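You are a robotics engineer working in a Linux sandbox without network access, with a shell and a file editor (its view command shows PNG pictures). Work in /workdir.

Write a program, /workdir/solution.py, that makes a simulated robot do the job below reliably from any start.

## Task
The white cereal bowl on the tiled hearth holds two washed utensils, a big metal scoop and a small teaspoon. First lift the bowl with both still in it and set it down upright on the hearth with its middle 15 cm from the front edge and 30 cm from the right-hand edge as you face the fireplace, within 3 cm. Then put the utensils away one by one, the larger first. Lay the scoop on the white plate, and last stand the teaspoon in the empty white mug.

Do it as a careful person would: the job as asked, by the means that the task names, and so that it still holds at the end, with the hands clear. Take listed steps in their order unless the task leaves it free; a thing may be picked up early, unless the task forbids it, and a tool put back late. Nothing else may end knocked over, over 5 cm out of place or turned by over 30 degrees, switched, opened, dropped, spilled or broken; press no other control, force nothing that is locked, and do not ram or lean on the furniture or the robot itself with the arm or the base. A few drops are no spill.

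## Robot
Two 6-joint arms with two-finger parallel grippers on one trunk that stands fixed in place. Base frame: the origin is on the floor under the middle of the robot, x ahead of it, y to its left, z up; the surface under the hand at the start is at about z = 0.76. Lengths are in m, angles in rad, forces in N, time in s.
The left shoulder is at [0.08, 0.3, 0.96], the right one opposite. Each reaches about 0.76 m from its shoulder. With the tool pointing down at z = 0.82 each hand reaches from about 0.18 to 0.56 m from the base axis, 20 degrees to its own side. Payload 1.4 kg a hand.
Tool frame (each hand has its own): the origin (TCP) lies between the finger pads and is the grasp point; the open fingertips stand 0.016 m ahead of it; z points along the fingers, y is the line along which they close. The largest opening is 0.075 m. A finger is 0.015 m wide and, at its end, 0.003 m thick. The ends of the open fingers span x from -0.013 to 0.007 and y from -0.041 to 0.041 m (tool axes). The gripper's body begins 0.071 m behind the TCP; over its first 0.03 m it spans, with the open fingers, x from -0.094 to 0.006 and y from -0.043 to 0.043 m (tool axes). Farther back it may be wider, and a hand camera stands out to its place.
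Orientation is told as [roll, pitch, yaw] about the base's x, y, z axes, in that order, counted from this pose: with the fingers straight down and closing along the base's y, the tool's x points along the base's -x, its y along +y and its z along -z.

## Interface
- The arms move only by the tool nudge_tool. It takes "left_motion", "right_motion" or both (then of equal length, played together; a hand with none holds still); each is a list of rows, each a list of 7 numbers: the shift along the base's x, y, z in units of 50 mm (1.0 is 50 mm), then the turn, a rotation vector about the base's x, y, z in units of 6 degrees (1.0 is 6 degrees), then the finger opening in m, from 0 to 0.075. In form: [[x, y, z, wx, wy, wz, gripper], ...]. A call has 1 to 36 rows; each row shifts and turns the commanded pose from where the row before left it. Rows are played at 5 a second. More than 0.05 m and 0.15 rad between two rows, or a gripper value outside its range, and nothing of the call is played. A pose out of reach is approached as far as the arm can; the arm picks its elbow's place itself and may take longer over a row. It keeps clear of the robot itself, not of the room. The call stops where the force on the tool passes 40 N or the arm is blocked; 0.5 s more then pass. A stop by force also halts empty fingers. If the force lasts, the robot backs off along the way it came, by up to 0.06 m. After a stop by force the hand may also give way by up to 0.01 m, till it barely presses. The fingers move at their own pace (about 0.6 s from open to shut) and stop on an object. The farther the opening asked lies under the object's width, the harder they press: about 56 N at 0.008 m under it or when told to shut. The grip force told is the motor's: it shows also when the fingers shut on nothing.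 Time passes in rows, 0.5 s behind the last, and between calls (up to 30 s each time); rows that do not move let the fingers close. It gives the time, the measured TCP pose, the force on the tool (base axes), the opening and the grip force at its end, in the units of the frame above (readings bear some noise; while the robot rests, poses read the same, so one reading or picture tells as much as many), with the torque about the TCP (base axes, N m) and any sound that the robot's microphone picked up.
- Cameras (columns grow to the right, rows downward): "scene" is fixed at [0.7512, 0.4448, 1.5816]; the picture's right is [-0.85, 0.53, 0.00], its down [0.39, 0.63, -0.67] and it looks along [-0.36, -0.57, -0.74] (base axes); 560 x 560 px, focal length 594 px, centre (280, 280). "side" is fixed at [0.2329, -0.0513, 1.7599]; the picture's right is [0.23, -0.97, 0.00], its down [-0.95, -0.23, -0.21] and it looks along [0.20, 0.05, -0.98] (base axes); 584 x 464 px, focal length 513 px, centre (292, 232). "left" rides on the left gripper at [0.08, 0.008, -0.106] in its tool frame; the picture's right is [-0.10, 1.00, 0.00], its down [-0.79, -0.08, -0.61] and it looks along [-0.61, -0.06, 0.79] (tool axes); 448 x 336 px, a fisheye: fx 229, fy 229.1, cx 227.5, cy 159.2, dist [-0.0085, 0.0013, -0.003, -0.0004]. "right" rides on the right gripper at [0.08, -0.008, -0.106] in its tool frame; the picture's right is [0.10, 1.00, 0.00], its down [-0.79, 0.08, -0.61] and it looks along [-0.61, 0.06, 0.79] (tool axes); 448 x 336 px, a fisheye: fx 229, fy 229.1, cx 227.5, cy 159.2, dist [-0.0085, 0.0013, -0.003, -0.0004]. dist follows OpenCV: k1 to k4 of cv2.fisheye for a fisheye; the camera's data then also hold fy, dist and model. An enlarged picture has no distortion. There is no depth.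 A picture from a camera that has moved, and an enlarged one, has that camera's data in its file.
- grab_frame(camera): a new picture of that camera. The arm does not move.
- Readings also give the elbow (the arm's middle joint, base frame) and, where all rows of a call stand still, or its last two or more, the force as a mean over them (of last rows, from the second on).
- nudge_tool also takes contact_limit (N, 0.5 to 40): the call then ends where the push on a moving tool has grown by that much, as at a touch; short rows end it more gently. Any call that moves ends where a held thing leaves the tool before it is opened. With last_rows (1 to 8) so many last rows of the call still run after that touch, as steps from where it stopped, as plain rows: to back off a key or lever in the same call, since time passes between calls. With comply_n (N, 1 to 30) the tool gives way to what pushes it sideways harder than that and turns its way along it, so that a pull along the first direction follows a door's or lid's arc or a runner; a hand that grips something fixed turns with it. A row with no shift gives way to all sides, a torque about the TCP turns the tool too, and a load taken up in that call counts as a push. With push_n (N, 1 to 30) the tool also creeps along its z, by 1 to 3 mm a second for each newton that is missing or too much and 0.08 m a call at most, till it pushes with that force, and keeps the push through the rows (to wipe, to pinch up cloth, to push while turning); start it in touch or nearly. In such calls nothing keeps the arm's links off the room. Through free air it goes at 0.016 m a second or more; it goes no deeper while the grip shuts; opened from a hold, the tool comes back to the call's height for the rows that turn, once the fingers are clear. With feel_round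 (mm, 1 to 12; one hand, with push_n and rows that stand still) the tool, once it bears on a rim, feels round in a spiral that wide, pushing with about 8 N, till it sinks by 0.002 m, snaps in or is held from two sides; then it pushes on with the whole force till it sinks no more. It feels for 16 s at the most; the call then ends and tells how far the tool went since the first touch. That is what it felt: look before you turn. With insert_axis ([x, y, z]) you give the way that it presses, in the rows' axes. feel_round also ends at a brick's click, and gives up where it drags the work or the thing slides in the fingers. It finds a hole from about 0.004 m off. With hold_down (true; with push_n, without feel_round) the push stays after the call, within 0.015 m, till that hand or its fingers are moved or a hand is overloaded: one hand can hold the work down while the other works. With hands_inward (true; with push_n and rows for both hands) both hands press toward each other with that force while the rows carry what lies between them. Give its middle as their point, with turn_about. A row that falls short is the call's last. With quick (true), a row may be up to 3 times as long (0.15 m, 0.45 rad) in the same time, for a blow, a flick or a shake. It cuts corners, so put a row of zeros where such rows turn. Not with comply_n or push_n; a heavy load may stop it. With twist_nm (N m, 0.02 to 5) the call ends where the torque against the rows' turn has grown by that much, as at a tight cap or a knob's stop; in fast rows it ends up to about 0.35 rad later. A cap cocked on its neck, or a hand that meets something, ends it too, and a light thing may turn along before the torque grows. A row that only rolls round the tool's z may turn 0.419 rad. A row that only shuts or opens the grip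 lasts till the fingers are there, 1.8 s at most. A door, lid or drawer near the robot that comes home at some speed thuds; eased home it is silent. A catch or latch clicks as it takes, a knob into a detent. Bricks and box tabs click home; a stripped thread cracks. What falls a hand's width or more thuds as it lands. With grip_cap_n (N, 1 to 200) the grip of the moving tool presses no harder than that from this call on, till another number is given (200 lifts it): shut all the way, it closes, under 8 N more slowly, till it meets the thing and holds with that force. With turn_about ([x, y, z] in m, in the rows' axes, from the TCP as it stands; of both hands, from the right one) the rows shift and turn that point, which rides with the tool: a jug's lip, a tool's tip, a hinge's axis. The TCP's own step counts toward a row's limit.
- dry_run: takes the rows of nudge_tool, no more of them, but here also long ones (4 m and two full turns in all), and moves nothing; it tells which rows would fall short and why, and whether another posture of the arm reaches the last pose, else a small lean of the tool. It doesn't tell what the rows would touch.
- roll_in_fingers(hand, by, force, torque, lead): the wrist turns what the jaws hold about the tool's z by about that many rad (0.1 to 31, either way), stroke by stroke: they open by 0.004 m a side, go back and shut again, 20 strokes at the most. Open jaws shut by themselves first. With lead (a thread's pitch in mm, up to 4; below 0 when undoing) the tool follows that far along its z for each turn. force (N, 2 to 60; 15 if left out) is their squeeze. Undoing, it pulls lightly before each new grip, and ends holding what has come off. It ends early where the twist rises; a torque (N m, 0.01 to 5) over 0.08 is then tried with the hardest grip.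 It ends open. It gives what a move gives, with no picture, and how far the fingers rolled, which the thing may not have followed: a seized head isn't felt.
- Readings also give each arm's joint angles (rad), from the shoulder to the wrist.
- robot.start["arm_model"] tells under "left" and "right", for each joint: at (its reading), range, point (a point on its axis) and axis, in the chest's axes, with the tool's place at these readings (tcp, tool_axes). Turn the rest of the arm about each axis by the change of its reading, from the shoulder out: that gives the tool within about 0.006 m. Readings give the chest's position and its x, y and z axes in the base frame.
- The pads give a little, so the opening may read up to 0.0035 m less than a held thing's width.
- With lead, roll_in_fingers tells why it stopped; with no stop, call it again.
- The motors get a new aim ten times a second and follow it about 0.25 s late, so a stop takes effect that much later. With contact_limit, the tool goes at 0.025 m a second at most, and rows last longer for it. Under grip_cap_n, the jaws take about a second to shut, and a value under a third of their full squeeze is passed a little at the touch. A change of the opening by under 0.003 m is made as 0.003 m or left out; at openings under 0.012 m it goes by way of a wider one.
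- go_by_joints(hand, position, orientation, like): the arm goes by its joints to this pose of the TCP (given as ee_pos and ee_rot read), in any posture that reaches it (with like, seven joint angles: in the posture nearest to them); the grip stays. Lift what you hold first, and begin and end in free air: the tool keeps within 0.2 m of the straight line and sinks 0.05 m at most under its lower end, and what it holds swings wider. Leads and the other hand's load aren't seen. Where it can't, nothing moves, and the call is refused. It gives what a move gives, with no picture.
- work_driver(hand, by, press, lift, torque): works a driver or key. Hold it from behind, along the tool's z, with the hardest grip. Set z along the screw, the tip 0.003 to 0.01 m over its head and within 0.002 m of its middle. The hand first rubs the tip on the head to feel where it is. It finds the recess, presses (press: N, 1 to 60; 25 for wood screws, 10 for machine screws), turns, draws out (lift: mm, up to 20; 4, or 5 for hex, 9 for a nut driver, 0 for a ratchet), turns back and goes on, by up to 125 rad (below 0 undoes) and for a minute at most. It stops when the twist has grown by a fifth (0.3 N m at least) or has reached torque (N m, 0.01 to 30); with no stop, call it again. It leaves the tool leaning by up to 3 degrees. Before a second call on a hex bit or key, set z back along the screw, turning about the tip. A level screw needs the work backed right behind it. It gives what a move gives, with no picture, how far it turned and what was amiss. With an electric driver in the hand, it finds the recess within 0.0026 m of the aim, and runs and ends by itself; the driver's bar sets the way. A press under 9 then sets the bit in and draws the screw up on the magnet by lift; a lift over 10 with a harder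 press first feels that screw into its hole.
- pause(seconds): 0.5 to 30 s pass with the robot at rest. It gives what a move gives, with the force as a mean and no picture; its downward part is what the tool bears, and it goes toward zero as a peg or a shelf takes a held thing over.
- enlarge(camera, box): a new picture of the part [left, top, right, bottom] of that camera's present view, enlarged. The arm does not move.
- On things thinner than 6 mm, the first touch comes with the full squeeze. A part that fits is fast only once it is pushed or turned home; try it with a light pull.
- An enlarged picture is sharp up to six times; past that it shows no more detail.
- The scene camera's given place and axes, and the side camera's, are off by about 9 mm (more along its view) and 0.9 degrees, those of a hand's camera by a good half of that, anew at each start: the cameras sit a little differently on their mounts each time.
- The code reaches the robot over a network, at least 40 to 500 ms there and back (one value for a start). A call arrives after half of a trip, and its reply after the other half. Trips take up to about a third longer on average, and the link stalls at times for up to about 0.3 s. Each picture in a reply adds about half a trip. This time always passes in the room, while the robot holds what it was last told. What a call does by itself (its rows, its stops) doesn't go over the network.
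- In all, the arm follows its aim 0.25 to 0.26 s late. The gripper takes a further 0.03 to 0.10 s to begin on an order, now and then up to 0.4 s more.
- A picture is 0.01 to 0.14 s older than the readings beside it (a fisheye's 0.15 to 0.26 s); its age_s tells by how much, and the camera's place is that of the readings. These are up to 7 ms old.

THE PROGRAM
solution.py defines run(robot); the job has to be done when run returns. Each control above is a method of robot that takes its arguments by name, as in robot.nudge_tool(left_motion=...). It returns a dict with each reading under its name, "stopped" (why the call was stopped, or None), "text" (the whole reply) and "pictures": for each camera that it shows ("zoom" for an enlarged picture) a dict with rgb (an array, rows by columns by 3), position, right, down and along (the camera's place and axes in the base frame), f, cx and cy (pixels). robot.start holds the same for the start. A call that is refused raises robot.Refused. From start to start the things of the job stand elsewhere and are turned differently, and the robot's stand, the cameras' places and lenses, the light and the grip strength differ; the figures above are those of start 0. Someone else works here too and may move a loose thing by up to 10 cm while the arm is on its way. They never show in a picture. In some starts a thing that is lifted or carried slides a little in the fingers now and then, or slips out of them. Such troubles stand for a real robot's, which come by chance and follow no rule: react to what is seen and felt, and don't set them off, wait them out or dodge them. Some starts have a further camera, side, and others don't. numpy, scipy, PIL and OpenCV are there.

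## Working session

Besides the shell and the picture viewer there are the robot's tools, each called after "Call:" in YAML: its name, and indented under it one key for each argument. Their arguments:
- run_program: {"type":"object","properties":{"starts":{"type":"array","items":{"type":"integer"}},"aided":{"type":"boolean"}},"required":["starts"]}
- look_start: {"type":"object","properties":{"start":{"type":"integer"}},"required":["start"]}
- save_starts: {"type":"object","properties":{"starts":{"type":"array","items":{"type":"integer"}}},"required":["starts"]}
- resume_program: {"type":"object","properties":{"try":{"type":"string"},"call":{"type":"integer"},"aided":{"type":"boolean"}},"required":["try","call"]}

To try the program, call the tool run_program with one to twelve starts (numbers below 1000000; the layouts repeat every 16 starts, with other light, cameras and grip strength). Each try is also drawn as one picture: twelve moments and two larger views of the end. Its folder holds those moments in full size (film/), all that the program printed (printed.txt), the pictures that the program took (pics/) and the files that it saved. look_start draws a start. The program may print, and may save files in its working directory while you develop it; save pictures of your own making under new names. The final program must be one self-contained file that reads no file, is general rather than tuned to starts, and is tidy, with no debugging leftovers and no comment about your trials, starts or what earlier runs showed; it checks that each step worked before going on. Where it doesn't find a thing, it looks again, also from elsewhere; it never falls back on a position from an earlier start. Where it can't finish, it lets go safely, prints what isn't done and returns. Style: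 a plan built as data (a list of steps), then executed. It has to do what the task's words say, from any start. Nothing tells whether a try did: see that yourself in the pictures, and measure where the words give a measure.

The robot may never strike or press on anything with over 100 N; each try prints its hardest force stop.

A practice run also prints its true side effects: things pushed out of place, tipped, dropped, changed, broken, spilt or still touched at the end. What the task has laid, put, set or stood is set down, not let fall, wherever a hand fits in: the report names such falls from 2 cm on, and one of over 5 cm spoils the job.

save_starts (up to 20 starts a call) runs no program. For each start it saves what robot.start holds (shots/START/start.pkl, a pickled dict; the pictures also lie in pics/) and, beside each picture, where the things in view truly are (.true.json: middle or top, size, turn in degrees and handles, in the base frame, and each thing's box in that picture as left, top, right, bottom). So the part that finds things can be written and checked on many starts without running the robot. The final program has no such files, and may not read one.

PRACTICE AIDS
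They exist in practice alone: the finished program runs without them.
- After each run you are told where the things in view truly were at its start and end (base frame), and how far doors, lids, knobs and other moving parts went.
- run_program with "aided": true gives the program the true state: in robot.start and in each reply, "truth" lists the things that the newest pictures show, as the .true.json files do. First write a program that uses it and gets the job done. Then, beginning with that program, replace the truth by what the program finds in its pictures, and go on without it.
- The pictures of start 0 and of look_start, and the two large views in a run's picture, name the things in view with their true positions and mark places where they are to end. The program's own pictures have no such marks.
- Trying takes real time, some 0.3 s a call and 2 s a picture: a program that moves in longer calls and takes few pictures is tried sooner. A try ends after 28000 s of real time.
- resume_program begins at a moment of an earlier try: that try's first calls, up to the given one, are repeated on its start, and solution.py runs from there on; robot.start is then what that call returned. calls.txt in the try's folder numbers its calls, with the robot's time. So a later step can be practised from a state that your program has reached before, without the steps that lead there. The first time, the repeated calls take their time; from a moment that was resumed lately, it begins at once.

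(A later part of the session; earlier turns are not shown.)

```bash
cd /workdir && cat t_re.py t_aw.py dbg.py lg.sh show.py; ./lg.sh 037_start42 170 | tail -60
```

```text
"""t_re.py RUN [fn] [name]: redo the logged sightings with the present code"""
from dev import *; import core; from core import *; import sys,time
NAMES=dict(bowl='cereal bowl',scoop='popcorn scoop',spoon='teaspoon',mug='mug',plate='side plate',glass='tumbler',shaker='salt shaker')
def err(name,at,e):
    W=e['W']; t=e['truth'].get(NAMES[name])
    if W is None or t is None: return ''
    c=carry(W,np.array([t['centre']]))[0]; m=carry(at,SHAPES[name].middle[None])[0]
    yaw=wrapped(np.arctan2(at[1,0],at[0,0])-np.arctan2(W[1,0],W[0,0])-t['yaw']*DEG)/DEG
    return '(%.0f %.0f %.0f)'%tuple((m-c)*1000)+(f' yaw{yaw:.0f} up{at[2,2]:.2f}' if name in ('scoop','spoon') else '')
def redo(L,e,nosid=False):
    fn=getattr(core,e['tag']); vs=[v for v in L.views(e) if not(nosid and v.camera=='side')]
    return fn(*(() if e['tag']=='find_in_mug' else (e['name'],)),vs,e['things'],*(e['args'][:2] if e['tag']=='find_lying' else e['args']))
if __name__=='__main__':
    fn,name=sys.argv[1:3]
    for run in sys.argv[3:]:
        run,_,ks=run.partition(':'); L=Log(run)
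        for k,e in enumerate(L.log):
            if e['tag'].startswith('find_') and fn in e['tag'] and name in e['name'] and (not ks or str(k) in ks.split(',')):
                t=time.time(); r=redo(L,e); 
                print(run,k,e['tag'][5:],e['name'],'was %.2f %.2f %.2f'%e['result'],err(e['name'],e['at'],e),'| now %.2f %.2f %.2f'%(r.score,r.seen,r.agrees),err(e['name'],r.at,e),f'{time.time()-t:.1f}s',flush=True)
from t_choose import *
run=sys.argv[1]; L=Log(run)
print('spin ',' '.join('%4.0f'%(np.arctan2(p[1,0],p[0,0])/DEG) for p in bowl_at_goal(worker(L,next(e for e in L.log if e['tag']=='choose'),run).room)[0]))
for k,e in list((k,e) for k,e in enumerate(L.log) if e['tag']=='choose')[:int(sys.argv[2])]:
    w=worker(L,e,run); r=w.room; arms=w.arms.values()
    print(k,'bowl hd %.0f'%(np.arctan2(*r.things['bowl'][1::-1,0])/DEG),'scoop hd %.0f'%(np.arctan2(*r.things['scoop'][1::-1,0])/DEG),r.things['scoop'][:3,3],'now',awkwardness(arms,r))
    for nm,er in (('scoop',SCOOP),('spoon',SPOON)):
        out=[]
        for p in bowl_at_goal(r)[0]:
            l=after_errand(r,BOWL,p)
            if nm=='spoon': l=l.having(scoop=None)
            ws=all_ways(arms,l,er); out.append('%s%3.1f'%(ws[0].arm.side[0],ws[0].cost) if ws else '  - ')
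        print(nm,' '.join(out))
# ---- development logging only
import pickle, time as _time, traceback as _tb, functools as _ft
_NAMES=dict(bowl='cereal bowl',scoop='popcorn scoop',spoon='teaspoon',mug='mug',plate='side plate',glass='tumbler',shaker='salt shaker')
_MOST_PICS=170
class _Cap(Exception): pass
class Tap:
    def __init__(s,robot):
        s.r=robot; s.start=robot.start; s.truth={}; s.log=[]; s.views={}; s.alive=[]; s.n=0; s.pics=0; s.f=open('log.txt','w'); s.last=robot.start; s._t(robot.start); s.Refused=robot.Refused; s.depth=0
    def _t(s,r):
        for t in r.get('truth') or []: s.truth[t['name']]=t
    def __getattr__(s,name):
        def call(**k):
            if s.pics>_MOST_PICS: raise _Cap('picture cap')
            r=getattr(s.r,name)(**k); s.n+=1; s._t(r); s.pics+=len(r.get('pictures') or {})
            if 'left_ee_pos' in r: s.last=r
            if r.get('stopped'): s.say('STOP',r['stopped'])
            snd=[l for l in r.get('text','').split('\n') if 'sound' in l.lower() or 'heard' in l.lower()]
            if snd: s.say('SOUND',snd)
            return r
        return call
    def say(s,*a):
        with np.printoptions(precision=3,suppress=True,linewidth=200): print(f"[{s.n} t={s.last.get('time',0):.0f}]"+' '*s.depth,*a,file=s.f,flush=True)
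    def ids(s,views):
        out=[]
        for v in views:
            if not hasattr(v,'_id'):
                v._id=len(s.views); s.views[v._id]=dict(rgb=cv2.imencode('.png',v.rgb.astype(np.uint8))[1],focal=v.focal,centre=v.centre,fisheye=v.fisheye,camera=v.camera,n=s.n,truth=dict(s.truth))
            s.views[v._id].update(pose=v.pose,hidden=np.packbits(v.hidden>0.5),placed=v.placed); out.append(v._id)
        return out
    def keep(s,tag,views,**k):
        s.log.append(dict(tag=tag,n=s.n,truth=dict(s.truth),views=s.ids(views),**k)); return len(s.log)-1
    def close(s): pickle.dump(dict(log=s.log,views=s.views),open('log.pkl','wb'))
    def world(s):
        t=s.truth.get('hearth front strip'); w=getattr(s,'worker',None)
        if t is None or w is None or w.sight.tiles is None: return None
        a=np.radians(t['yaw']+90); u=np.array([np.cos(a),np.sin(a)]); v=np.array([-u[1],u[0]]); o=np.array(t['top'][:2])-0.145*u-0.95*v
        G=pose(turn(a*UP),[o[0],o[1],0.76])@pose(np.eye(3),[0.1125,0.1055,0])
        return same_tiles(w.sight.tiles,G)@inverse(G)
    def err(s,name,at):
        W=s.world(); t=s.truth.get(_NAMES[name])
        if W is None or t is None or 'centre' not in t: return ''
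        c=carry(W,np.array([t['centre']]))[0]; m=carry(at,SHAPES[name].middle[None])[0]
        yaw=wrapped(np.arctan2(at[1,0],at[0,0])-np.arctan2(W[1,0],W[0,0])-t['yaw']*DEG)/DEG
        return 'ERR(%.0f %.0f %.0f)'%tuple((m-c)*1000)+(f' yaw{yaw:.0f}' if name in ('scoop','spoon','mug') else '')
_T=None; _NO_SIDE=False
def _brief(at):
    return '(%.3f %.3f %.3f'%tuple(at[:3,3])+' hd%.0f dip%.0f up%.2f)'%(np.arctan2(at[1,0],at[0,0])/DEG,-np.arcsin(at[2,0])/DEG,at[2,2])
def _finder(fn):
    @_ft.wraps(fn)
    def f(*a):
        t=_time.process_time(); r=fn(*a); t=_time.process_time()-t
        name,rest=(a[0],a[1:]) if isinstance(a[0],str) else ('spoon',a)
        k=_T.keep(fn.__name__,rest[0],name=name,things=dict(rest[1]),args=rest[2:],at=r.at,W=_T.world(),result=(r.score,r.seen,r.agrees),second=r.second)
        _T.say(f'#{k} {fn.__name__} {name} v{_T.ids(rest[0])} sc{r.score:.2f} seen{r.seen:.2f} ag{r.agrees:.2f} 2nd{r.second:.2f}',_brief(r.at),_T.err(name,r.at),f'{t:.0f}s'*(t>3))
        return r
    return f
find_standing,find_lying,find_held,find_in_mug,find_fallen=map(_finder,(find_standing,find_lying,find_held,find_in_mug,find_fallen))
_fh=find_hearth
def find_hearth(views,tiles):
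    h,p=_fh(views,tiles); W=_T.world(); e=''
    if W is not None:
        t=_T.truth['hearth front strip']; a=np.radians(t['yaw']+90); u=np.array([np.cos(a),np.sin(a)]); v=np.array([-u[1],u[0]]); o=np.array(t['top'][:2])-0.145*u-0.95*v
        e=step_between(np.eye(4),inverse(W@pose(turn(a*UP),[o[0],o[1],0.76]))@h)
    k=_T.keep('hearth',views,hearth=h,tiles=tiles,things=dict(_T.worker.room.things),W=W); _T.say(f'#{k} hearth',_brief(h),p,e); return h,p
_pt=place_on_things
def place_on_things(view,things):
    r=_pt(view,things); _T.say('place_on_things',None if r is None else step_between(view.pose,r)); return r
_ph=Sight._place_hand
def _place_hand(self,view,arm):
    e=arm.camera; d=arm.doubt(); _ph(self,view,arm); _T.say('hand view',_T.ids([view]),arm.side,'placed' if view.placed else 'NOT PLACED',f'doubt{d/DEG:.1f}',step_between(e,view.pose)*np.repeat([1000,1/DEG],3))
Sight._place_hand=_place_hand
_play=Arm.play
def _logged_play(self,aims):
    before=self.read; stop=_play(self,aims); r=self.robot.last
    _T.log.append(dict(tag='play',n=_T.n,side=self.side,aims=aims,before=before,read=self.read,tool=self.tool,q=r[self.side+'_joint angles'],force=r[self.side+'_contact_force'],load=dict(self.load),bearing=self.bearing,width=self.width,stop=stop,views=[]))
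    if self.load or stop: _T.say('play',len(aims),'tool',self.tool[:3,3],'F',np.round(r[self.side+'_contact_force'],1),'w%.4f'%self.width,*(('lag',sizes(step_between(self.read,self.aim))) if 'bowl' in self.load else ()))
    return stop
Arm.play=_logged_play
_reach=Arm.reach
def _lreach(self,tool,*a,**k):
    s=_reach(self,tool,*a,**k); _T.say('reach miss',step_between(tool,self.tool)*np.repeat([1000,1/DEG],3),'F',np.round(_T.last[self.side+'_contact_force'],1)); return s
Arm.reach=_lreach
_sf=Arm.set_fingers
def _lsf(self,*o):
    _sf(self,*o); _T.say('fingers',o[-1],'w%.4f'%self.width)
Arm.set_fingers=_lsf
def _show(x):
    if isinstance(x,Errand): return x.thing
    if isinstance(x,Arm): return x.side
    if isinstance(x,Way):
        return f'Way({x.arm.side} cost{x.cost:.2f} grasp{x.grasp[:3,3].round(3)} place{_brief(x.place)})'
    if isinstance(x,(str,bool,int,float)) or x is None: return str(x)
    if isinstance(x,np.ndarray) and x.shape==(4,4): return str(x[:3,3].round(3))
    if isinstance(x,np.ndarray) and x.ndim==1: return str(x.round(3))
    if isinstance(x,list): return str([y for y in x if isinstance(y,str)])
    if isinstance(x,tuple): return ' '.join(_show(y) for y in x if isinstance(y,float))
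    return '.'
def _trace(cls,name):
    fn=getattr(cls,name)
    def f(self,*a):
        t=_time.process_time(); _T.say('>',name,*map(_show,a)); _T.depth+=1
        if name in ('choose','take','bring','set_down'): _T.keep(name,[],things=dict(self.room.things),hearth=self.room.hearth,clutter=np.float16(self.room.clutter) if name=='choose' else None,arms={s:{k:v for k,v in vars(x).items() if k not in('robot','link')} for s,x in self.arms.items()})
        try: r=fn(self,*a)
        except Trouble as e:
            _T.depth-=1; _T.say('! TROUBLE in',name,e); raise
        _T.depth-=1; t=_time.process_time()-t
        if name in ('choose','take','look_round'): _T.say('<',name,_show(r),f'{t:.0f}s')
        return r
    setattr(cls,name,f)
for _n in ('survey','take_stock','search','peer','choose','take','look_round','bring','set_down','let_go','unburden','run_errand','park'):
    if hasattr(Worker,_n): _trace(Worker,_n)
_route=Watcher.route
def _lroute(self,arm,start,end,load):
    t=_time.process_time(); p,c=_route(self,arm,start,end,load); t=_time.process_time()-t
    _T.say('route',arm.side,end[:3,3],f'cost{c:.2f} top{p[:,2,3].max():.3f}',f'{t:.0f}s'*(t>2)); return p,c
Watcher.route=_lroute
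_wi=Worker.__init__
def _lwi(self,robot): _wi(self,robot); _T.worker=self
Worker.__init__=_lwi
_run=run
def run(robot):
    global _T
    _T=Tap(robot)
    if _NO_SIDE: _T.start=dict(_T.start,pictures={k:v for k,v in _T.start['pictures'].items() if k!='side'})
    try: _run(_T)
    except Exception:
        _T.say(_tb.format_exc()); print(_tb.format_exc()[-700:])
    finally:
        _T.say('END pics',_T.pics,'cpu',_time.process_time(),'MB',__import__('resource').getrusage(0).ru_maxrss//1024); _T.close()
#!/bin/bash
grep -v "find_standing\|hand view\|route \|> park\|play \|> look_round\|> let_go\|reach miss\|< look_round \[\]\|> choose\|> take \|> run_err\|TROUBLE in run\|< take\|place_on\|> unburden" runs/$1/log.txt | sed 's/^\[\([0-9]*\) t=[0-9]*\] */\1 /; s/find_//' | cut -c1-${2:-150}
"""show.py RUN k k k ... : the views of these log entries, with the found outline drawn in"""
from dev import *; from core import *; import sys; from mont import mont
def draw(im,v,name,P,col=(0,255,0),k=1):
    sh=SHAPES[name]; p,w,l=sh.contour(carry(inverse(P),v.place[None]),1); X=carry(P,p[0]); dots(im,v,X[l[0]>0],col,k)
def crop(im,v,X,r,size=380):
    c=v.pixels(X); h=min(max(r*v.detail(X),20),260); k=size/2/h
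    return cv2.warpAffine(im,np.array([[k,0,size/2-k*c[0]],[0,k,size/2-k*c[1]]]),(size,size),flags=cv2.INTER_CUBIC)
if __name__=='__main__':
    L=Log(sys.argv[1]); ims=[]
    for k in sys.argv[2:]:
        if k[0]=='v':
            v=L.view(int(k[1:])); im=bgr(v); im=cv2.resize(im,(int(im.shape[1]*380/im.shape[0]),380),interpolation=cv2.INTER_AREA); cv2.putText(im,f'{k} {v.camera}',(3,14),0,0.45,(0,255,255),1); ims.append(im); continue
        e=L.log[int(k)]
        for i,v in zip(e['views'],L.views(e)):
            im=bgr(v); X=carry(e['at'],SHAPES[e['name']].middle[None])[0]
            if not v.shows(X): continue
            draw(im,v,e['name'],e['at'],k=0.6 if v.detail(X)<1500 else 1); im=crop(im,v,X,0.13)
            cv2.putText(im,f"#{k} {e['name']} v{i} {v.camera}",(3,14),0,0.45,(0,255,255),1); ims.append(im)
    mont(ims,'v/a.png',min(4,len(ims)) if ims[0].shape[1]<420 else 3)
278 #339 in_mug spoon v[160, 161, 162] sc0.31 seen1.09 ag0.51 2nd0.14 (0.428 0.273 0.834 hd-106 dip84 up0.05) ERR(-0 0 -3) yaw107 
278 > peer [0.452 0.505 0.76 ] 3
283 #342 lying spoon v[163, 164, 165] sc0.22 seen0.79 ag0.68 2nd0.06 (0.419 0.494 0.777 hd-91 dip-8 up-0.50) ERR(-9 221 -60) yaw123 7s
283 < choose None 0s
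283 < choose None 4s
283 < choose None 4s
283 > take_stock
287 #354 lying scoop v[168, 169] sc0.55 seen1.22 ag0.77 2nd0.23 (0.450 0.538 0.794 hd92 dip-3 up1.00) ERR(-2 -4 -0) yaw0 
287 #355 lying spoon v[168, 169] sc0.21 seen0.66 ag0.73 2nd0.07 (0.415 0.485 0.792 hd-94 dip-19 up-0.46) ERR(-13 212 -45) yaw119 4s
287 > search spoon []
287 > peer [0.419 0.494 0.777] 0
289 Traceback (most recent call last):
  File "solution.py", line 2376, in run
    try: _run(_T)
         ~~~~^^^^
  File "solution.py", line 2239, in run
    worker.review()
    ~~~~~~~~~~~~~^^
  File "solution.py", line 2191, in review
    self.take_stock()
    ~~~~~~~~~~~~~~~^^
  File "solution.py", line 2354, in f
    try: r=fn(self,*a)
           ~~^^^^^^^^^
  File "solution.py", line 1950, in take_stock
    self.search(name, overview)
    ~~~~~~~~~~~^^^^^^^^^^^^^^^^
  File "solution.py", line 2354, in f
    try: r=fn(self,*a)
           ~~^^^^^^^^^
  File "solution.py", line 1921, in search
    views = self.peer(spot, turns)
  File "solution.py", line 2354, in f
    try: r=fn(self,*a)
           ~~^^^^^^^^^
  File "solution.py", line 1831, in peer
    self.park(arm)
    ~~~~~~~~~^^^^^
  File "solution.py", line 2354, in f
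    try: r=fn(self,*a)
           ~~^^^^^^^^^
  File "solution.py", line 1803, in park
    self.travel(arm, home)
    ~~~~~~~~~~~^^^^^^^^^^^
  File "solution.py", line 1793, in travel
    stop = arm.follow(path, STEADY if "bowl" in arm.load else EASY if arm.load else BRISK)
  File "solution.py", line 824, in follow
    return self.play(rows)
           ~~~~~~~~~^^^^^^
  File "solution.py", line 2325, in _logged_play
    before=self.read; stop=_play(self,aims); r=self.robot.last
                           ~~~~~^^^^^^^^^^^
  File "solution.py", line 798, in play
    reply = self.robot.nudge_tool(**{self.side + "_motion": rows})
  File "solution.py", line 2264, in call
    if s.pics>_MOST_PICS: raise _Cap('picture cap')
                          ^^^^^^^^^^^^^^^^^^^^^^^^^
<run_path>._Cap: picture cap

289 END pics 171 cpu 491.368456963 MB 393
```

```bash
cd /workdir && cat dev.py; ls runs | tail -50 | tr '\n' ' '; echo; grep -H "find_in_mug" runs/03[2-7]*/log.txt | sed 's/runs\///; s/\/log.txt:\[[0-9]* t=[0-9]*\] */ /; s/find_in_mug spoon//' | cut -c1-170
```

```text
import pickle, json, glob, numpy as np, cv2, os
def shot(s): return pickle.load(open(f'/workdir/shots/{s}/start.pkl','rb'))
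def truth(s):
    T={}
    for f in glob.glob(f'/workdir/shots/{s}/pics/000_*.true.json'):
        for t in json.load(open(f))['things']: T[t['name']]=t
    return T
def hearth_true(T):
    t=T['hearth front strip']; a=np.radians(t['yaw']+90)
    u=np.array([np.cos(a),np.sin(a)]); v=np.array([-u[1],u[0]])
    o=np.array(t['top'][:2])-0.145*u-0.95*v
    return o,a
def loadpic(path):
    path=path[:-4] if path.endswith('.png') else path
    d=json.load(open(path+'.json'))
    for k in ('position','right','down','along','dist'):
        if k in d: d[k]=np.array(d[k])
    d['rgb']=cv2.imread(path+'.png')[...,::-1].copy()
    return d
def proj(p,X):
    c=(X-p['position'])@np.array([p['right'],p['down'],p['along']]).T
    if 'dist' in p:
        r=np.hypot(c[...,0],c[...,1])+1e-12; th=np.arctan2(r,c[...,2]); k=p['dist']
        td=th*(1+k[0]*th**2+k[1]*th**4+k[2]*th**6+k[3]*th**8)
        return np.stack([p['cx']+p['f']*td*c[...,0]/r,p['cy']+p['fy']*td*c[...,1]/r],-1)
    z=np.maximum(c[...,2],1e-3)
    return np.stack([p['cx']+p['f']*c[...,0]/z,p['cy']+p['f']*c[...,1]/z],-1)

def true_tiles(s):
    import core as C
    o,a=hearth_true(truth(s)); H=C.pose(C.turn(a*C.UP),[o[0],o[1],0.76]); return H@C.pose(np.eye(3),[0.1125,0.1055,0])
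def loc_fixed(pic,G):
    import core as C
    v=C.View(pic); g=C.guess_tiles(v,np.array([0.55,0,0.76]))
    P,n,I=C.fit_to_tiles(v,g,v.told,(0.02,0.03))
    rel=C.inverse(G)@g; a=np.round(np.arctan2(rel[1,0],rel[0,0])/(np.pi/2))*np.pi/2
    T=G@C.pose(C.turn(a*C.UP),np.round(rel[:3,3]/C.TILE)*C.TILE)
    v.pose=T@C.inverse(g)@P; return v
def loc_hand(pic,G):
    import core as C
    v=C.View(pic); piv=v.place+0.13*v.told[:3,2]
    c=[C.fit_to_tiles(v,G,p,(0.015,0.05)) for p in C.search_tiles(v,G,v.told,piv,8.4*C.DEG)]
    P,n,I=max(c,key=lambda x:x[1]*(np.linalg.norm(x[0][:3,3]-v.told[:3,3])<0.05)); v.pose=P; v.n=n; return v
def zoom_of(z,v):
    import core as C
    w=C.View(z); w.pose=v.pose@C.inverse(v.told)@w.told; return w
def upright(v,X,half,size=600):
    """virtual upright camera aimed at X"""
    import core as C
    z=C.unit(X-v.place); x=C.unit(np.cross(z,C.UP)); y=np.cross(z,x)
    f=size/2*np.linalg.norm(X-v.place)/half
    pic=dict(rgb=np.zeros((size,size,3)),right=x,down=y,along=z,position=v.place,f=f,cx=size/2,cy=size/2)
    w=C.View(pic); g=np.stack(np.meshgrid(np.arange(size),np.arange(size)),-1).astype(float)
    px=v.pixels(w.place+w.rays(g)); pic['rgb']=C.lookup(v.rgb,px)*v.inside(px,0)[...,None]
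    return C.View(pic)
def bgr(v,g=0.7): return np.clip(255*(v.rgb[...,::-1]/255.)**g,0,255).astype(np.uint8).copy()
def dots(im,v,X,col=(0,255,0),r=1):
    for p in v.pixels(np.asarray(X).reshape(-1,3)):
        if np.all(np.abs(p)<5000): cv2.circle(im,(int(round(p[0]*8)),int(round(p[1]*8))),int(r*8),col,-1,cv2.LINE_AA,3)
def ticks(im,step=50):
    for x in range(0,im.shape[1],step):
        for y in range(0,im.shape[0],step):
            cv2.drawMarker(im,(x,y),(255,255,0),0,5,1)
            if x==0: cv2.putText(im,str(y),(3,y+4),0,0.35,(255,255,0),1)
            if y==0: cv2.putText(im,str(x),(x-8,12),0,0.35,(255,255,0),1)
def revive(d):
    import core as C
    pic=dict(rgb=d['rgb'],right=d['pose'][:3,0],down=d['pose'][:3,1],along=d['pose'][:3,2],position=d['pose'][:3,3],f=d['focal'][0],fy=d['focal'][1],cx=d['centre'][0]+0.5,cy=d['centre'][1]+0.5)
    if d['fisheye'] is not None: pic.update(model='fisheye',dist=d['fisheye'])
    v=C.View(pic); v.hidden=d['hidden'].astype(np.float32); v.camera=d['camera']; v.placed=d.get('placed'); return v
def runlog(name):
    return pickle.load(open(glob.glob(f'/workdir/runs/{name}*/log.pkl')[0],'rb'))
class Log:
    def __init__(s,name):
        s.dir=f'/workdir/runs/{name}'; d=pickle.load(open(s.dir+'/log.pkl','rb')); s.log=d['log']; s.raw=d['views']; s.cache={}
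    def view(s,i):
        if i not in s.cache:
            d=dict(s.raw[i]); d['rgb']=cv2.imdecode(d['rgb'],1); h,w=d['rgb'].shape[:2]; d['hidden']=np.unpackbits(d['hidden'])[:h*w].reshape(h,w); s.cache[i]=revive(d); s.cache[i].tiles,s.cache[i].hearth=[(e['tiles'],e['hearth']) for e in s.log if e['tag']=='hearth'][-1]
        return s.cache[i]
    def views(s,e): return [s.view(i) for i in (s.log[e] if isinstance(e,int) else e)['views']]
021_start6 022_start6 023_start6 024_start6 025_start6 026_start0 026_start7 027_start1 027_start11 027_start17 027_start3 027_start6 027_start9 028_start17 029_start17 030_start17 031_start13 031_start17 031_start2 031_start5 031_start7 031_start9 032_start17 033_start17 034_start16 034_start21 034_start23 034_start27 034_start28 034_start30 034_start31 034_start35 035_start12 035_start14 035_start23 035_start28 035_start30 035_start31 036_start15 036_start29 036_start36 036_start40 036_start42 036_start44 037_start32 037_start36 037_start38 037_start42 037_start43 037_start51 
032_start17 #66  v[30, 33, 34] sc0.17 seen0.51 ag0.50 2nd0.01 (0.374 0.057 0.840 hd12 dip67 up-0.04) ERR(-232 208 26) yaw161 
033_start17 #250  v[99, 100] sc0.26 seen0.64 ag0.68 2nd0.10 (0.429 0.061 0.836 hd-116 dip65 up0.42) ERR(-2 2 4) yaw-2 
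034_start16 #186  v[45] sc0.29 seen0.51 ag0.88 2nd0.00 (0.336 -0.036 0.837 hd3 dip72 up0.30) ERR(-3 -0 5) yaw3 
034_start21 #153  v[41] sc0.14 seen0.34 ag0.62 2nd0.00 (0.425 -0.065 0.832 hd159 dip56 up-0.52) ERR(-8 1 1) yaw17 
034_start23 #274  v[65] sc0.08 seen0.15 ag0.70 2nd0.00 (0.505 -0.124 0.830 hd131 dip58 up-0.08) ERR(-15 11 -4) yaw-1 
034_start23 #278  v[66, 67] sc0.31 seen0.74 ag0.61 2nd0.08 (0.520 -0.139 0.833 hd137 dip71 up0.33) ERR(1 -5 -1) yaw5 
034_start27 #142  v[41] sc0.15 seen0.38 ag0.65 2nd0.00 (0.394 0.025 0.827 hd-173 dip56 up-0.54) ERR(-13 -2 -3) yaw-23 
034_start28 #138  v[42] sc0.16 seen0.41 ag0.65 2nd0.00 (0.305 -0.130 0.825 hd-79 dip51 up0.46) ERR(-0 -6 -4) yaw19 
034_start28 #143  v[44, 43] sc0.17 seen0.46 ag0.64 2nd0.02 (0.309 -0.132 0.828 hd-87 dip54 up-0.03) ERR(4 -8 -1) yaw11 
034_start28 #153  v[47] sc0.17 seen0.51 ag0.59 2nd0.00 (0.289 -0.120 0.831 hd-94 dip58 up-0.46) ERR(-16 5 2) yaw4 
034_start28 #167  v[52] sc0.19 seen0.42 ag0.76 2nd0.00 (0.305 -0.130 0.827 hd-75 dip48 up0.46) ERR(0 -5 -3) yaw23 
034_start28 #181  v[57] sc0.16 seen0.41 ag0.69 2nd0.00 (0.306 -0.131 0.828 hd-90 dip53 up-0.16) ERR(1 -6 -1) yaw8 
034_start28 #192  v[60] sc0.19 seen0.49 ag0.66 2nd0.00 (0.292 -0.118 0.838 hd-115 dip65 up-0.42) ERR(-13 7 9) yaw-17 
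034_start30 #167  v[44] sc0.12 seen0.32 ag0.57 2nd0.00 (0.412 0.028 0.827 hd111 dip49 up0.62) ERR(-3 45 1) yaw-147 
034_start30 #172  v[46, 45] sc0.09 seen0.62 ag0.31 2nd0.04 (0.411 0.035 0.826 hd167 dip52 up0.58) ERR(-4 53 0) yaw-91 
034_start30 #184  v[49] sc0.13 seen0.26 ag0.72 2nd0.00 (0.410 0.025 0.828 hd130 dip51 up0.61) ERR(-5 43 2) yaw-128 
034_start30 #189  v[51, 50] sc0.08 seen0.49 ag0.33 2nd0.07 (0.409 0.004 0.839 hd15 dip74 up0.07) ERR(-6 22 13) yaw117 
034_start30 #201  v[54] sc0.12 seen0.30 ag0.59 2nd0.00 (0.417 0.035 0.828 hd179 dip52 up0.61) ERR(2 53 2) yaw-79 
034_start30 #206  v[56, 55] sc0.17 seen0.69 ag0.44 2nd0.08 (0.414 0.001 0.833 hd29 dip77 up0.13) ERR(-1 19 7) yaw131 
034_start30 #218  v[59] sc0.11 seen0.30 ag0.56 2nd0.00 (0.416 0.035 0.827 hd-180 dip53 up0.60) ERR(1 52 1) yaw-78 
034_start30 #222  v[60, 61] sc0.17 seen0.68 ag0.46 2nd0.04 (0.412 0.002 0.823 hd153 dip49 up-0.04) ERR(-3 20 -3) yaw-105 
034_start30 #224  v[60, 62] sc0.18 seen0.69 ag0.46 2nd0.05 (0.416 -0.000 0.824 hd151 dip45 up-0.04) ERR(1 17 -2) yaw-107 
034_start30 #232  v[66, 65] sc0.07 seen0.80 ag0.26 2nd0.01 (0.372 0.034 0.839 hd-76 dip70 up0.13) ERR(-43 52 13) yaw26 
034_start31 #214  v[63] sc0.11 seen0.32 ag0.51 2nd0.00 (0.425 -0.034 0.836 hd122 dip81 up-0.07) ERR(5 -19 5) yaw15 
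034_start31 #218  v[64, 65] sc0.22 seen0.52 ag0.61 2nd0.10 (0.418 -0.019 0.831 hd108 dip64 up0.43) ERR(-2 -4 0) yaw1 
034_start35 #232  v[53] sc0.16 seen0.35 ag0.78 2nd0.00 (0.495 0.105 0.832 hd-4 dip65 up0.41) ERR(2 -8 -2) yaw-39 
035_start12 #161  v[47] sc0.08 seen0.13 ag0.81 2nd0.00 (0.307 -0.107 0.831 hd-122 dip54 up-0.11) ERR(-2 -11 2) yaw-7 
035_start12 #165  v[48, 49] sc0.33 seen0.68 ag0.70 2nd0.07 (0.308 -0.095 0.829 hd-117 dip61 up0.47) ERR(-2 1 -0) yaw-2 
035_start14 #140  v[47] sc0.08 seen0.15 ag0.83 2nd0.00 (0.421 0.000 0.833 hd178 dip68 up-0.15) ERR(-0 -0 2) yaw-7 
035_start14 #144  v[48, 49] sc0.18 seen0.44 ag0.63 2nd0.08 (0.423 -0.012 0.836 hd-173 dip73 up-0.29) ERR(2 -12 5) yaw2 
035_start23 #192  v[47] sc0.08 seen0.15 ag0.76 2nd0.00 (0.502 -0.122 0.828 hd134 dip58 up-0.31) ERR(-14 13 -4) yaw14 
035_start23 #196  v[48, 49] sc0.21 seen0.65 ag0.54 2nd0.08 (0.516 -0.138 0.833 hd116 dip67 up0.36) ERR(0 -3 1) yaw-4 
035_start23 #198  v[48, 50] sc0.19 seen0.64 ag0.49 2nd0.05 (0.517 -0.138 0.832 hd117 dip66 up0.37) ERR(1 -3 -0) yaw-3 
035_start23 #206  v[53, 55] sc0.26 seen0.57 ag0.65 2nd0.05 (0.506 -0.136 0.831 hd135 dip63 up0.26) ERR(-10 -1 -1) yaw15 
035_start23 #210  v[56, 57] sc0.18 seen0.47 ag0.60 2nd0.07 (0.517 -0.138 0.831 hd119 dip67 up0.35) ERR(1 -3 -1) yaw-1 
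035_start28 #200  v[59, 58, 60] sc0.18 seen0.95 ag0.42 2nd0.18 (0.276 -0.126 0.827 hd34 dip59 up0.26) ERR(-34 27 -129) yaw-30 
035_start28 #210  v[63] sc0.21 seen0.43 ag0.87 2nd0.00 (0.298 -0.163 0.831 hd39 dip60 up0.24) ERR(2 -1 1) yaw-2 
035_start28 #214  v[64, 65] sc0.29 seen0.94 ag0.53 2nd0.18 (0.294 -0.164 0.830 hd43 dip59 up0.51) ERR(-2 -2 -0) yaw2 
035_start28 #216  v[64, 66] sc0.30 seen0.90 ag0.53 2nd0.17 (0.294 -0.164 0.829 hd42 dip60 up0.49) ERR(-2 -2 -1) yaw1 
035_start28 #220  v[67, 68] sc0.39 seen0.97 ag0.67 2nd0.27 (0.292 -0.164 0.829 hd44 dip61 up0.48) ERR(-4 -2 -1) yaw3 
035_start30 #178  v[48] sc0.26 seen0.51 ag0.81 2nd0.00 (0.390 0.036 0.834 hd-65 dip66 up0.40) ERR(-3 0 2) yaw-0 
035_start30 #182  v[49, 50] sc0.37 seen1.04 ag0.57 2nd0.18 (0.390 0.034 0.832 hd-65 dip67 up-0.37) ERR(-3 -2 0) yaw0 
035_start31 #163  v[49] sc0.18 seen0.39 ag0.78 2nd0.00 (0.409 0.025 0.828 hd-106 dip64 up-0.34) ERR(-8 3 -3) yaw3 
035_start31 #167  v[50, 51] sc0.32 seen0.96 ag0.56 2nd0.24 (0.412 0.021 0.828 hd-98 dip65 up0.00) ERR(-5 -1 -3) yaw11 
036_start15 #172  v[75, 76] sc0.27 seen0.64 ag0.67 2nd0.11 (0.426 0.036 0.835 hd-178 dip65 up-0.04) ERR(-5 3 3) yaw8 
036_start29 #154  v[67, 68] sc0.36 seen0.75 ag0.71 2nd0.13 (0.404 -0.026 0.829 hd-127 dip61 up0.49) ERR(-1 0 -1) yaw-3 
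036_start36 #208  v[86, 87] sc0.33 seen0.73 ag0.76 2nd0.18 (0.498 0.233 0.832 hd-143 dip58 up0.52) ERR(-2 -2 3) yaw-2 
036_start40 #175  v[73, 74] sc0.14 seen0.38 ag0.55 2nd0.04 (0.341 0.084 0.834 hd-127 dip63 up0.40) ERR(-1 1 2) yaw8 
036_start40 #179  v[75, 76, 77] sc0.30 seen0.77 ag0.57 2nd0.12 (0.342 0.084 0.832 hd-135 dip66 up0.41) ERR(-1 1 -0) yaw0 
036_start42 #243  v[92, 93] sc0.22 seen0.49 ag0.66 2nd0.07 (0.444 0.229 0.832 hd-61 dip64 up-0.14) ERR(1 -2 4) yaw2 
036_start42 #247  v[94, 95, 96] sc0.37 seen1.06 ag0.56 2nd0.19 (0.443 0.227 0.831 hd-67 dip62 up-0.45) ERR(-0 -4 3) yaw-4 
036_start44 #171  v[68, 69] sc0.21 seen0.71 ag0.51 2nd0.04 (0.273 -0.127 0.842 hd-29 dip73 up0.07) ERR(-21 9 5) yaw-117 
036_start44 #175  v[70, 71, 72] sc0.34 seen0.96 ag0.56 2nd0.16 (0.293 -0.134 0.839 hd110 dip89 up-0.03) ERR(-2 2 2) yaw22 
037_start32 #168  v[68, 69] sc0.34 seen0.76 ag0.74 2nd0.15 (0.383 -0.036 0.832 hd-93 dip71 up0.33) ERR(-3 2 -2) yaw-3 
037_start36 #208  v[87, 88] sc0.33 seen0.82 ag0.68 2nd0.18 (0.492 0.237 0.830 hd-130 dip53 up0.44) ERR(-2 -2 0) yaw-6 
037_start38 #159  v[67, 68] sc0.23 seen0.55 ag0.66 2nd0.13 (0.486 -0.139 0.828 hd-134 dip63 up0.45) ERR(-2 -0 -3) yaw-0 
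037_start42 #279  v[109, 110] sc0.14 seen0.73 ag0.36 2nd0.09 (0.413 0.274 0.823 hd-18 dip52 up0.54) ERR(-15 1 -14) yaw-165 
037_start42 #283  v[111, 112, 113] sc0.15 seen1.19 ag0.37 2nd0.13 (0.433 0.264 0.836 hd119 dip79 up0.17) ERR(5 -9 -1) yaw-27 
037_start42 #285  v[111, 114, 115] sc0.20 seen0.98 ag0.39 2nd0.10 (0.427 0.273 0.839 hd76 dip84 up0.10) ERR(-1 -0 2) yaw-71 
037_start42 #299  v[127, 128, 129] sc0.20 seen1.09 ag0.38 2nd0.12 (0.430 0.265 0.836 hd-94 dip79 up-0.19) ERR(2 -8 -1) yaw119 
037_start42 #304  v[130, 133, 134] sc0.23 seen0.70 ag0.50 2nd0.11 (0.428 0.273 0.841 hd-168 dip86 up-0.06) ERR(-1 -0 4) yaw46 
037_start42 #318  v[142, 143] sc0.14 seen0.73 ag0.37 2nd0.10 (0.416 0.276 0.823 hd-23 dip54 up0.52) ERR(-12 3 -14) yaw-170 
037_start42 #322  v[144, 145, 146] sc0.12 seen0.78 ag0.33 2nd0.08 (0.420 0.289 0.840 hd-76 dip74 up-0.01) ERR(-8 15 3) yaw137 
037_start42 #324  v[144, 147, 148] sc0.32 seen0.96 ag0.54 2nd0.17 (0.424 0.272 0.838 hd69 dip88 up-0.00) ERR(-4 -2 1) yaw-77 
037_start42 #328  v[149, 150, 151] sc0.15 seen1.11 ag0.35 2nd0.12 (0.425 0.262 0.834 hd57 dip76 up0.09) ERR(-3 -11 -3) yaw-90 
037_start42 #339  v[160, 161, 162] sc0.31 seen1.09 ag0.51 2nd0.14 (0.428 0.273 0.834 hd-106 dip84 up0.05) ERR(-0 0 -3) yaw107 
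037_start43 #171  v[67, 68] sc0.38 seen0.77 ag0.74 2nd0.12 (0.419 0.013 0.828 hd-172 dip57 up0.55) ERR(-1 -2 0) yaw-1 
037_start51 #307  v[117, 118] sc0.32 seen0.68 ag0.75 2nd0.16 (0.525 0.162 0.832 hd-116 dip67 up0.36) ERR(0 -2 -0) yaw-13 
```

```bash
cd /workdir && cat src/i_sight.py src/k_hearth.py; sed -n 1,221p src/a_geom.py
```

```text
# ----------------------------------------------------------------------------- cameras on the tiles

def same_tiles(tiles, other):
    """The frame on the joints of tiles that lies nearest to other."""
    relative = inverse(tiles) @ other
    quarters = np.round(np.arctan2(relative[1, 0], relative[0, 0]) / (np.pi / 2))
    return tiles @ pose(turn(quarters * np.pi / 2 * UP), np.round(relative[:3, 3] / TILE) * TILE)


class Sight:
    """Takes pictures and finds each camera's true pose from the joints between the tiles."""

    def __init__(self, robot, arms):
        self.robot, self.arms = robot, arms
        self.fixed, self.latest = {}, {}
        self.tiles = self.hearth = None

    def anchor(self, pictures):
        """Lay out the tiles where the fixed cameras, on the mean, see them. False if none of them does."""
        found = {}
        for name in pictures.keys() - self.arms.keys():
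            view = View(pictures[name])
            tiles = guess_tiles(view, np.array([0.55, 0, LEVEL]))
            at, count, _ = fit_to_tiles(view, tiles, view.told, (0.02, 0.03))
            if count > 50:
                found[name] = tiles, at
        if not found:
            return False
        first = found[min(found)][0]
        self.tiles = nudged(first, np.mean([step_between(first, same_tiles(t, first)) for t, _ in found.values()], 0))
        self.fixed = {name: same_tiles(self.tiles, t) @ inverse(t) @ at for name, (t, at) in sorted(found.items())}
        return True

    def fresh_pictures(self):
        names = self.robot.start["pictures"].keys() - self.arms.keys()
        return {name: self.robot.grab_frame(camera=name)["pictures"][name] for name in names}

    def _place_hand(self, view, arm):
        """Find a hand's camera on the tiles and teach the arm; where that fails, go by the arm."""
        expected, doubt = arm.camera, arm.doubt()
        spread = (0.004 + 0.25 * doubt, 0.012 + doubt + 0.01 * bool(arm.load))
        starts = [expected]
        if doubt > 0.012:
            pivot = carry(expected, 0.13 * UP[None])[0]
            starts += list(search_tiles(view, self.tiles, expected, pivot, min(2.5 * doubt, 8.4 * DEG)))
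        fits = [fit_to_tiles(view, self.tiles, start, spread) for start in starts]
        fits = [fit for fit in fits if fit[1] >= (30 if doubt > 0.012 else 20)
                and np.all(np.abs(step_between(expected, fit[0])) < 3 * np.repeat(spread, 3))]
        view.placed = bool(fits)
        if fits:
            at, _, information = max(fits, key=lambda fit: fit[1])
            arm.learn(at, information)
        view.pose = at if fits else arm.camera

    def mask(self, view):
        """Mark what the arms hide; for a hand's camera, its own hand is where that picture was taken."""
        balls = []
        for side, arm in self.arms.items():
            if side == view.camera:
                own = arm.balls(view.pose @ inverse(arm.mount) @ arm.fingers, arm.width) + [0, 0, 0, 0.001]
                balls.append(own[np.linalg.norm(own[:, :3] - view.place, axis=1) > own[:, 3] + 0.03])
            else:
                balls.append(arm.balls(arm.tool, arm.width) + [0, 0, 0, 0.004])
        offsets, radii = np.concatenate(balls)[:, :3] - view.place, np.concatenate(balls)[:, 3]
        cosines = np.sqrt(np.maximum(1 - radii ** 2 / np.sum(offsets ** 2, 1), 0))
        rays = view.rays(np.stack(np.meshgrid(*(np.arange(0, n, 4.0) + 1.5 for n in view.size)), -1))
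        covered = (rays @ unit(offsets).T > cosines).any(-1)
        view.hidden = cv2.resize(covered.astype(np.float32), None, fx=4, fy=4)[:view.size[1], :view.size[0]]
        view.tiles, view.hearth = self.tiles, self.hearth
        return view

    def view(self, camera, picture=None):
        view = View(picture or self.robot.grab_frame(camera=camera)["pictures"][camera], camera)
        if camera in self.fixed:
            view.pose, self.latest[camera] = self.fixed[camera], view
        else:
            self._place_hand(view, self.arms[camera])
        return self.mask(view)

    def overview(self):
        return [self.view(camera) for camera in self.fixed]

    def close_ups(self, middle, radius):
        """Sharper pictures of a ball-shaped part of the room, from the fixed cameras that have it in view."""
        views = []
        for camera, whole in self.latest.items():
            pixel = whole.pixels(middle)
            if whole.inside(pixel, -10):
                half = np.clip(radius * whole.detail(middle), whole.size[0] / 12, whole.size.min() / 2 - 1)
                pixel = np.clip(pixel, half, whole.size - half)
                box = [int(value) for value in np.r_[pixel - half, pixel + half]]
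                view = View(self.robot.enlarge(camera=camera, box=box)["pictures"]["zoom"], camera)
                view.pose = whole.pose @ inverse(whole.told) @ view.told
                views.append(self.mask(view))
        return views

# ----------------------------------------------------------------------------- the hearth's edges and what else stands on it

def joints_end(views, axes):
    """Where along x the joints that run that way begin, and how plainly the views show that."""
    cell = 0.003
    places = np.arange(-1.4, 1.4, cell)
    points = carry(axes, combinations(places, np.arange(-10, 11) * TILE, 0).reshape(len(places), -1, 3))
    aside = 1.3 * GROUT * axes[:3, 1]
    present, absent = np.zeros((2,) + points.shape[:2])
    for view in views:
        pixels = [view.pixels(points + k * aside) for k in (-1, 0, 1)]
        good = view.free(pixels[0]) & view.free(pixels[2]) & (np.linalg.norm(pixels[2] - pixels[0], axis=-1) > 3.5)
        before, middle, after = (lookup(view.red, part) for part in pixels)
        grout = np.clip((np.minimum(before, after) - middle - 0.04) / 0.08, 0, 1)
        present, absent = present + good * grout, absent + good * (1 - grout)
    balance = np.tanh(2 * present / (1 + 0.15 * absent)) - 0.45 * np.tanh(2 * (present + absent))
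    running = np.cumsum(balance, 0) * cell
    balance = balance[:, np.max(running - np.minimum.accumulate(running), 0) > 0.08].sum(1)
    start = np.argmin(np.cumsum(balance))
    span = int(0.05 / cell)
    return places[start] + cell / 2, min(np.sum(balance[start:start + span]), -np.sum(balance[:start][-span:])) / span


def find_hearth(views, tiles):
    """A frame on the hearth's front right corner (x inward, y to the left), and how plain the edges are."""
    axes = tiles @ pose(turn(np.arange(4)[:, None] * np.pi / 2 * UP), (0, 0, 0))
    places, plainness = np.array([joints_end(views, frame) for frame in axes]).T
    front = np.argmax(plainness * (inverse(axes)[:, 0, 3] < places))
    both = [front, (front + 1) % 4]
    return axes[front] @ pose(np.eye(3), np.r_[places[both], 0]), plainness[both]


def find_clutter(views, things, tiles, hearth):
    """Distances, on the room's raster, to whatever else stands on the hearth: all that no view sees through."""
    axes = [np.arange(low, high + 1e-6, Room.CELL) for low, high in zip(Room.LOW, Room.HIGH)]
    cells = np.stack(np.meshgrid(*axes, indexing="ij"), -1)
    points = cells[:, :, 2:15]
    clear, blocked = np.zeros((2,) + points.shape[:-1])
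    for view in views:
        pixels = view.pixels(points)
        behind = onto_level(view.place, unit(points - view.place), LEVEL)
        known = depth_at(view, cv2.erode(depths(view, things), np.ones((3, 3), np.uint8)), pixels) < 5
        good = view.free(pixels) & ~known & np.all(carry(inverse(hearth), behind)[..., :2] > 0.01, -1)
        on_joint = np.abs(wrapped(carry(inverse(tiles), behind)[..., :2], TILE)).min(-1) < GROUT
        red, light = lookup(view.red, pixels), lookup(view.rgb, pixels)[..., 1]
        tile = (red > TILE_RED) & (red < 1.0)
        clear += good & tile
        blocked += good & ~tile & ~on_joint & (light > 23)
    taken = clear <= blocked // 5
    for name, at in things.items():
        taken &= SHAPES[name].distance(at, points) > 0.012
    for level in range(1, taken.shape[2]):
        under = taken[..., level - 1]
        taken[..., level] &= ndimage.binary_dilation(under) if level % 2 else under
    taken &= ndimage.maximum_filter(blocked, (1, 1, 3)) >= 2
    solid = np.zeros(cells.shape[:-1], bool)
    solid[:, :, 2:15] = ndimage.binary_opening(taken, np.ones((2, 2, 3), bool))
    solid[0, 0, 0] = True
    solid = np.maximum.accumulate(solid[..., ::-1], -1)[..., ::-1]
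    return np.float32(ndimage.distance_transform_edt(~solid) * Room.CELL - 0.006)
import contextlib
import copy
from dataclasses import dataclass, replace
from typing import Callable

import cv2
import numpy as np
from scipy import ndimage
from scipy.optimize import least_squares
from scipy.spatial import cKDTree
from scipy.spatial.transform import Rotation

# ----------------------------------------------------------------------------- geometry

UP = np.array([0.0, 0.0, 1.0])
DEG = np.pi / 180


def unit(v):
    v = np.asarray(v, float)
    return v / (np.linalg.norm(v, axis=-1, keepdims=True) + 1e-12)


def heading(angle):
    """Level unit vectors for the given angles."""
    angle = np.asarray(angle, float)
    return np.stack([np.cos(angle), np.sin(angle), 0 * angle], -1)


def turn(vector):
    """Rotation matrices of rotation vectors."""
    vector = np.asarray(vector, float)
    return Rotation.from_rotvec(vector.reshape(-1, 3)).as_matrix().reshape(vector.shape + (3,))


def turn_vector(matrix):
    return Rotation.from_matrix(matrix.reshape(-1, 3, 3)).as_rotvec().reshape(matrix.shape[:-1])


def pose(rotation, place):
    """4 x 4 transforms from rotations and places."""
    rotation, place = np.asarray(rotation, float), np.asarray(place, float)
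    out = np.zeros(np.broadcast_shapes(rotation.shape[:-2], place.shape[:-1]) + (4, 4))
    out[..., :3, :3], out[..., :3, 3], out[..., 3, 3] = rotation, place, 1
    return out


def inverse(t):
    back = np.swapaxes(t[..., :3, :3], -1, -2)
    return pose(back, -np.einsum("...ij,...j->...i", back, t[..., :3, 3]))


def carry(t, points):
    """Points (n x 3) under one transform or a stack of them."""
    return points @ np.swapaxes(t[..., :3, :3], -1, -2) + t[..., None, :3, 3]


def shifted(t, shift):
    return pose(t[..., :3, :3], t[..., :3, 3] + shift)


def nudged(t, step):
    """t shifted by step[:3] and turned about its own origin by step[3:], in the room's axes."""
    return pose(turn(step[..., 3:]) @ t[..., :3, :3], t[..., :3, 3] + step[..., :3])


def step_between(a, b):
    """The step for which nudged(a, step) is b."""
    swing = b[..., :3, :3] @ np.swapaxes(a[..., :3, :3], -1, -2)
    return np.concatenate([b[..., :3, 3] - a[..., :3, 3], turn_vector(swing)], -1)


def combinations(*choices):
    """All ways to pick one value from each list, one to a row."""
    return np.stack([g.ravel() for g in np.meshgrid(*choices, indexing="ij")], -1).astype(float)


def wrapped(value, period=2 * np.pi):
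    return (value + period / 2) % period - period / 2


def peak_offsets(profiles, step):
    """Place (from the middle) and height of the highest peak in each row."""
    rows = np.arange(len(profiles))
    best = profiles[:, 1:-1].argmax(1) + 1
    before, top, after = (profiles[rows, best + k] for k in (-1, 0, 1))
    fine = np.clip(0.5 * (before - after) / np.minimum(before - 2 * top + after, -1e-9), -0.5, 0.5)
    return (best + fine - (profiles.shape[1] - 1) / 2) * step, top


def lookup(image, pixels):
    """Bilinear samples of an image at pixels (... x 2)."""
    flat = pixels.reshape(-1, 2).astype(np.float32)
    count = len(flat)
    flat = np.pad(flat, ((0, -count % 1024 if count else 1024), (0, 0))).reshape(-1, 1024, 2)
    values = cv2.remap(image, flat, None, cv2.INTER_LINEAR, borderMode=cv2.BORDER_REPLICATE)
    values = values.reshape((-1,) + image.shape[2:])[:count]
    return values.reshape(pixels.shape[:-1] + image.shape[2:])


# ----------------------------------------------------------------------------- pictures

class View:
    """A picture with its lens and its camera's pose (x right, y down, z along the view)."""

    def __init__(self, picture, camera=None):
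        self.camera, self.placed = camera, True
        self.rgb = np.asarray(picture["rgb"], np.uint8)
        axes = np.array([picture["right"], picture["down"], picture["along"]], float).T
        self.told = pose(Rotation.from_matrix(axes).as_matrix(), picture["position"])
        self.pose = self.told
        self.focal = np.array([picture["f"], picture.get("fy", picture["f"])], float)
        self.centre = np.array([picture["cx"], picture["cy"]], float) - 0.5
        self.fisheye = picture.get("dist") if picture.get("model") == "fisheye" else None
        self.size = np.array(self.rgb.shape[1::-1])
        log = np.log(cv2.GaussianBlur(np.float32(self.rgb), (0, 0), 0.6) + 10)
        self.light, self.red = log[..., 1].copy(), log[..., 0] - log[..., 1]
        self.hidden = np.zeros(self.red.shape, np.float32)
        self.tiles = self.hearth = self._edges = None

    @property
    def place(self):
        return self.pose[:3, 3]

    def pixels(self, points, at=None):
        """Where points of the room show in the picture."""
        at = self.pose if at is None else at
        local = (points - at[:3, 3]) @ at[:3, :3]
        if self.fisheye is None:
            return self.centre + self.focal * local[..., :2] / np.maximum(local[..., 2:], 1e-4)
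        aside = np.linalg.norm(local[..., :2], axis=-1, keepdims=True) + 1e-12
        angle = np.minimum(np.arctan2(aside, local[..., 2:]), 1.4)
        bent = angle * np.polyval(np.r_[self.fisheye[::-1], 1], angle ** 2)
        return self.centre + self.focal * bent * local[..., :2] / aside

    def rays(self, pixels):
        """Directions in the room in which pixels look."""
        flat = (pixels - self.centre) / self.focal
        if self.fisheye is not None:
            bent = np.linalg.norm(flat, axis=-1, keepdims=True) + 1e-12
            angle = bent
            for _ in range(4):
                angle = bent / np.polyval(np.r_[self.fisheye[::-1], 1], angle ** 2)
            flat = flat / bent * np.tan(np.minimum(angle, 1.5))
        return unit(np.concatenate([flat, np.ones_like(flat[..., :1])], -1)) @ self.pose[:3, :3].T

    def inside(self, pixels, margin=2):
        ok = np.all((pixels >= margin) & (pixels <= self.size - 1 - margin), -1)
        if self.fisheye is not None:
            ok &= np.linalg.norm((pixels - self.centre) / self.focal, axis=-1) < 0.98
        return ok

    def shows(self, points):
        return self.inside(self.pixels(points))

    def sample(self, image, points):
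        return lookup(image, self.pixels(points))

    def free(self, pixels):
        """Whether pixels lie in the picture and off the robot."""
        return self.inside(pixels) & (lookup(self.hidden, pixels) < 0.5)

    def detail(self, point):
        """Pixels per metre at a point."""
        return self.focal[0] / np.linalg.norm(point - self.place)

    def slopes(self, blur):
        """Gradients of brightness and redness, scaled so that a step reads as its height."""
        both = cv2.GaussianBlur(np.dstack([self.light, self.red]), (0, 0), blur)
        gain = np.hypot(blur, 1.0) * 2.5 / 8
        return np.dstack([cv2.Sobel(both, -1, 1 - k, k, scale=gain) for k in (0, 1)])

    def edges(self):
        """Pixels of the edges that aren't the robot's, and their normals."""
        if self._edges is None:
            light = cv2.GaussianBlur(np.float32(self.rgb[..., 1]), (0, 0), 2)[..., None]
            slopes = self.slopes(1) * (light + 10) / (light + 30)
            heights = np.hypot(slopes[..., :2], slopes[..., 2:])
            slopes = np.where(heights[..., 1:] > heights[..., :1], slopes[..., 1::2], slopes[..., ::2])
            least = 1000 * max(0.03, 1.8 * np.median(heights.max(-1)))
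            x, y = (np.int16(1000 * slopes[..., k]) for k in (0, 1))
            found = cv2.Canny(x, y, least, 2.2 * least, L2gradient=True) > 0
            self._edges = np.argwhere(found)[:, ::-1], unit(slopes[found])
        pixels, normals = self._edges
        free = self.hidden[pixels[:, 1], pixels[:, 0]] < 0.5
        return pixels[free], normals[free]

    def outline(self, points, tangents):
        """Pixels of points on curves, and the curves' normals in the picture."""
        pixels = self.pixels(points)
        way = unit(self.pixels(points + 1e-3 * tangents) - pixels)
        return pixels, way[..., ::-1] * [1, -1]


def climb(score, start, spread, rounds=6, crowd=120, seed=0):
    """Maximise score (a function of a stack of vectors) by sampling ever closer round the best ones."""
    rng = np.random.default_rng(seed)
    best, shape = np.array(start, float), np.diag(np.square(spread))
    middle, top = best, -np.inf
    for _ in range(rounds):
        tries = np.r_[[best, middle], middle + rng.normal(size=(crowd, len(best))) @ np.linalg.cholesky(shape).T]
        values = score(tries)
        elite = tries[np.argsort(-values)[:crowd // 8]]
        best, top = elite[0], values.max()
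        shape = 0.8 * (elite - middle).T @ (elite - middle) / len(elite) + 0.12 * shape
        middle = elite.mean(0)
    return best, top


def onto_level(origin, directions, height):
    """Where rays meet a level plane."""
    reach = (height - origin[..., 2:]) / np.minimum(directions[..., 2:], -1e-3)
    return origin + directions * reach


def level_grid(middle, half, cell, height):
    """A square raster of points on a level plane; rows go along x, columns along y."""
    steps = np.arange(-half, half + cell / 2, cell)
    x, y = np.meshgrid(middle[0] + steps, middle[1] + steps, indexing="ij")
    return np.stack([x, y, np.full_like(x, height)], -1)
```

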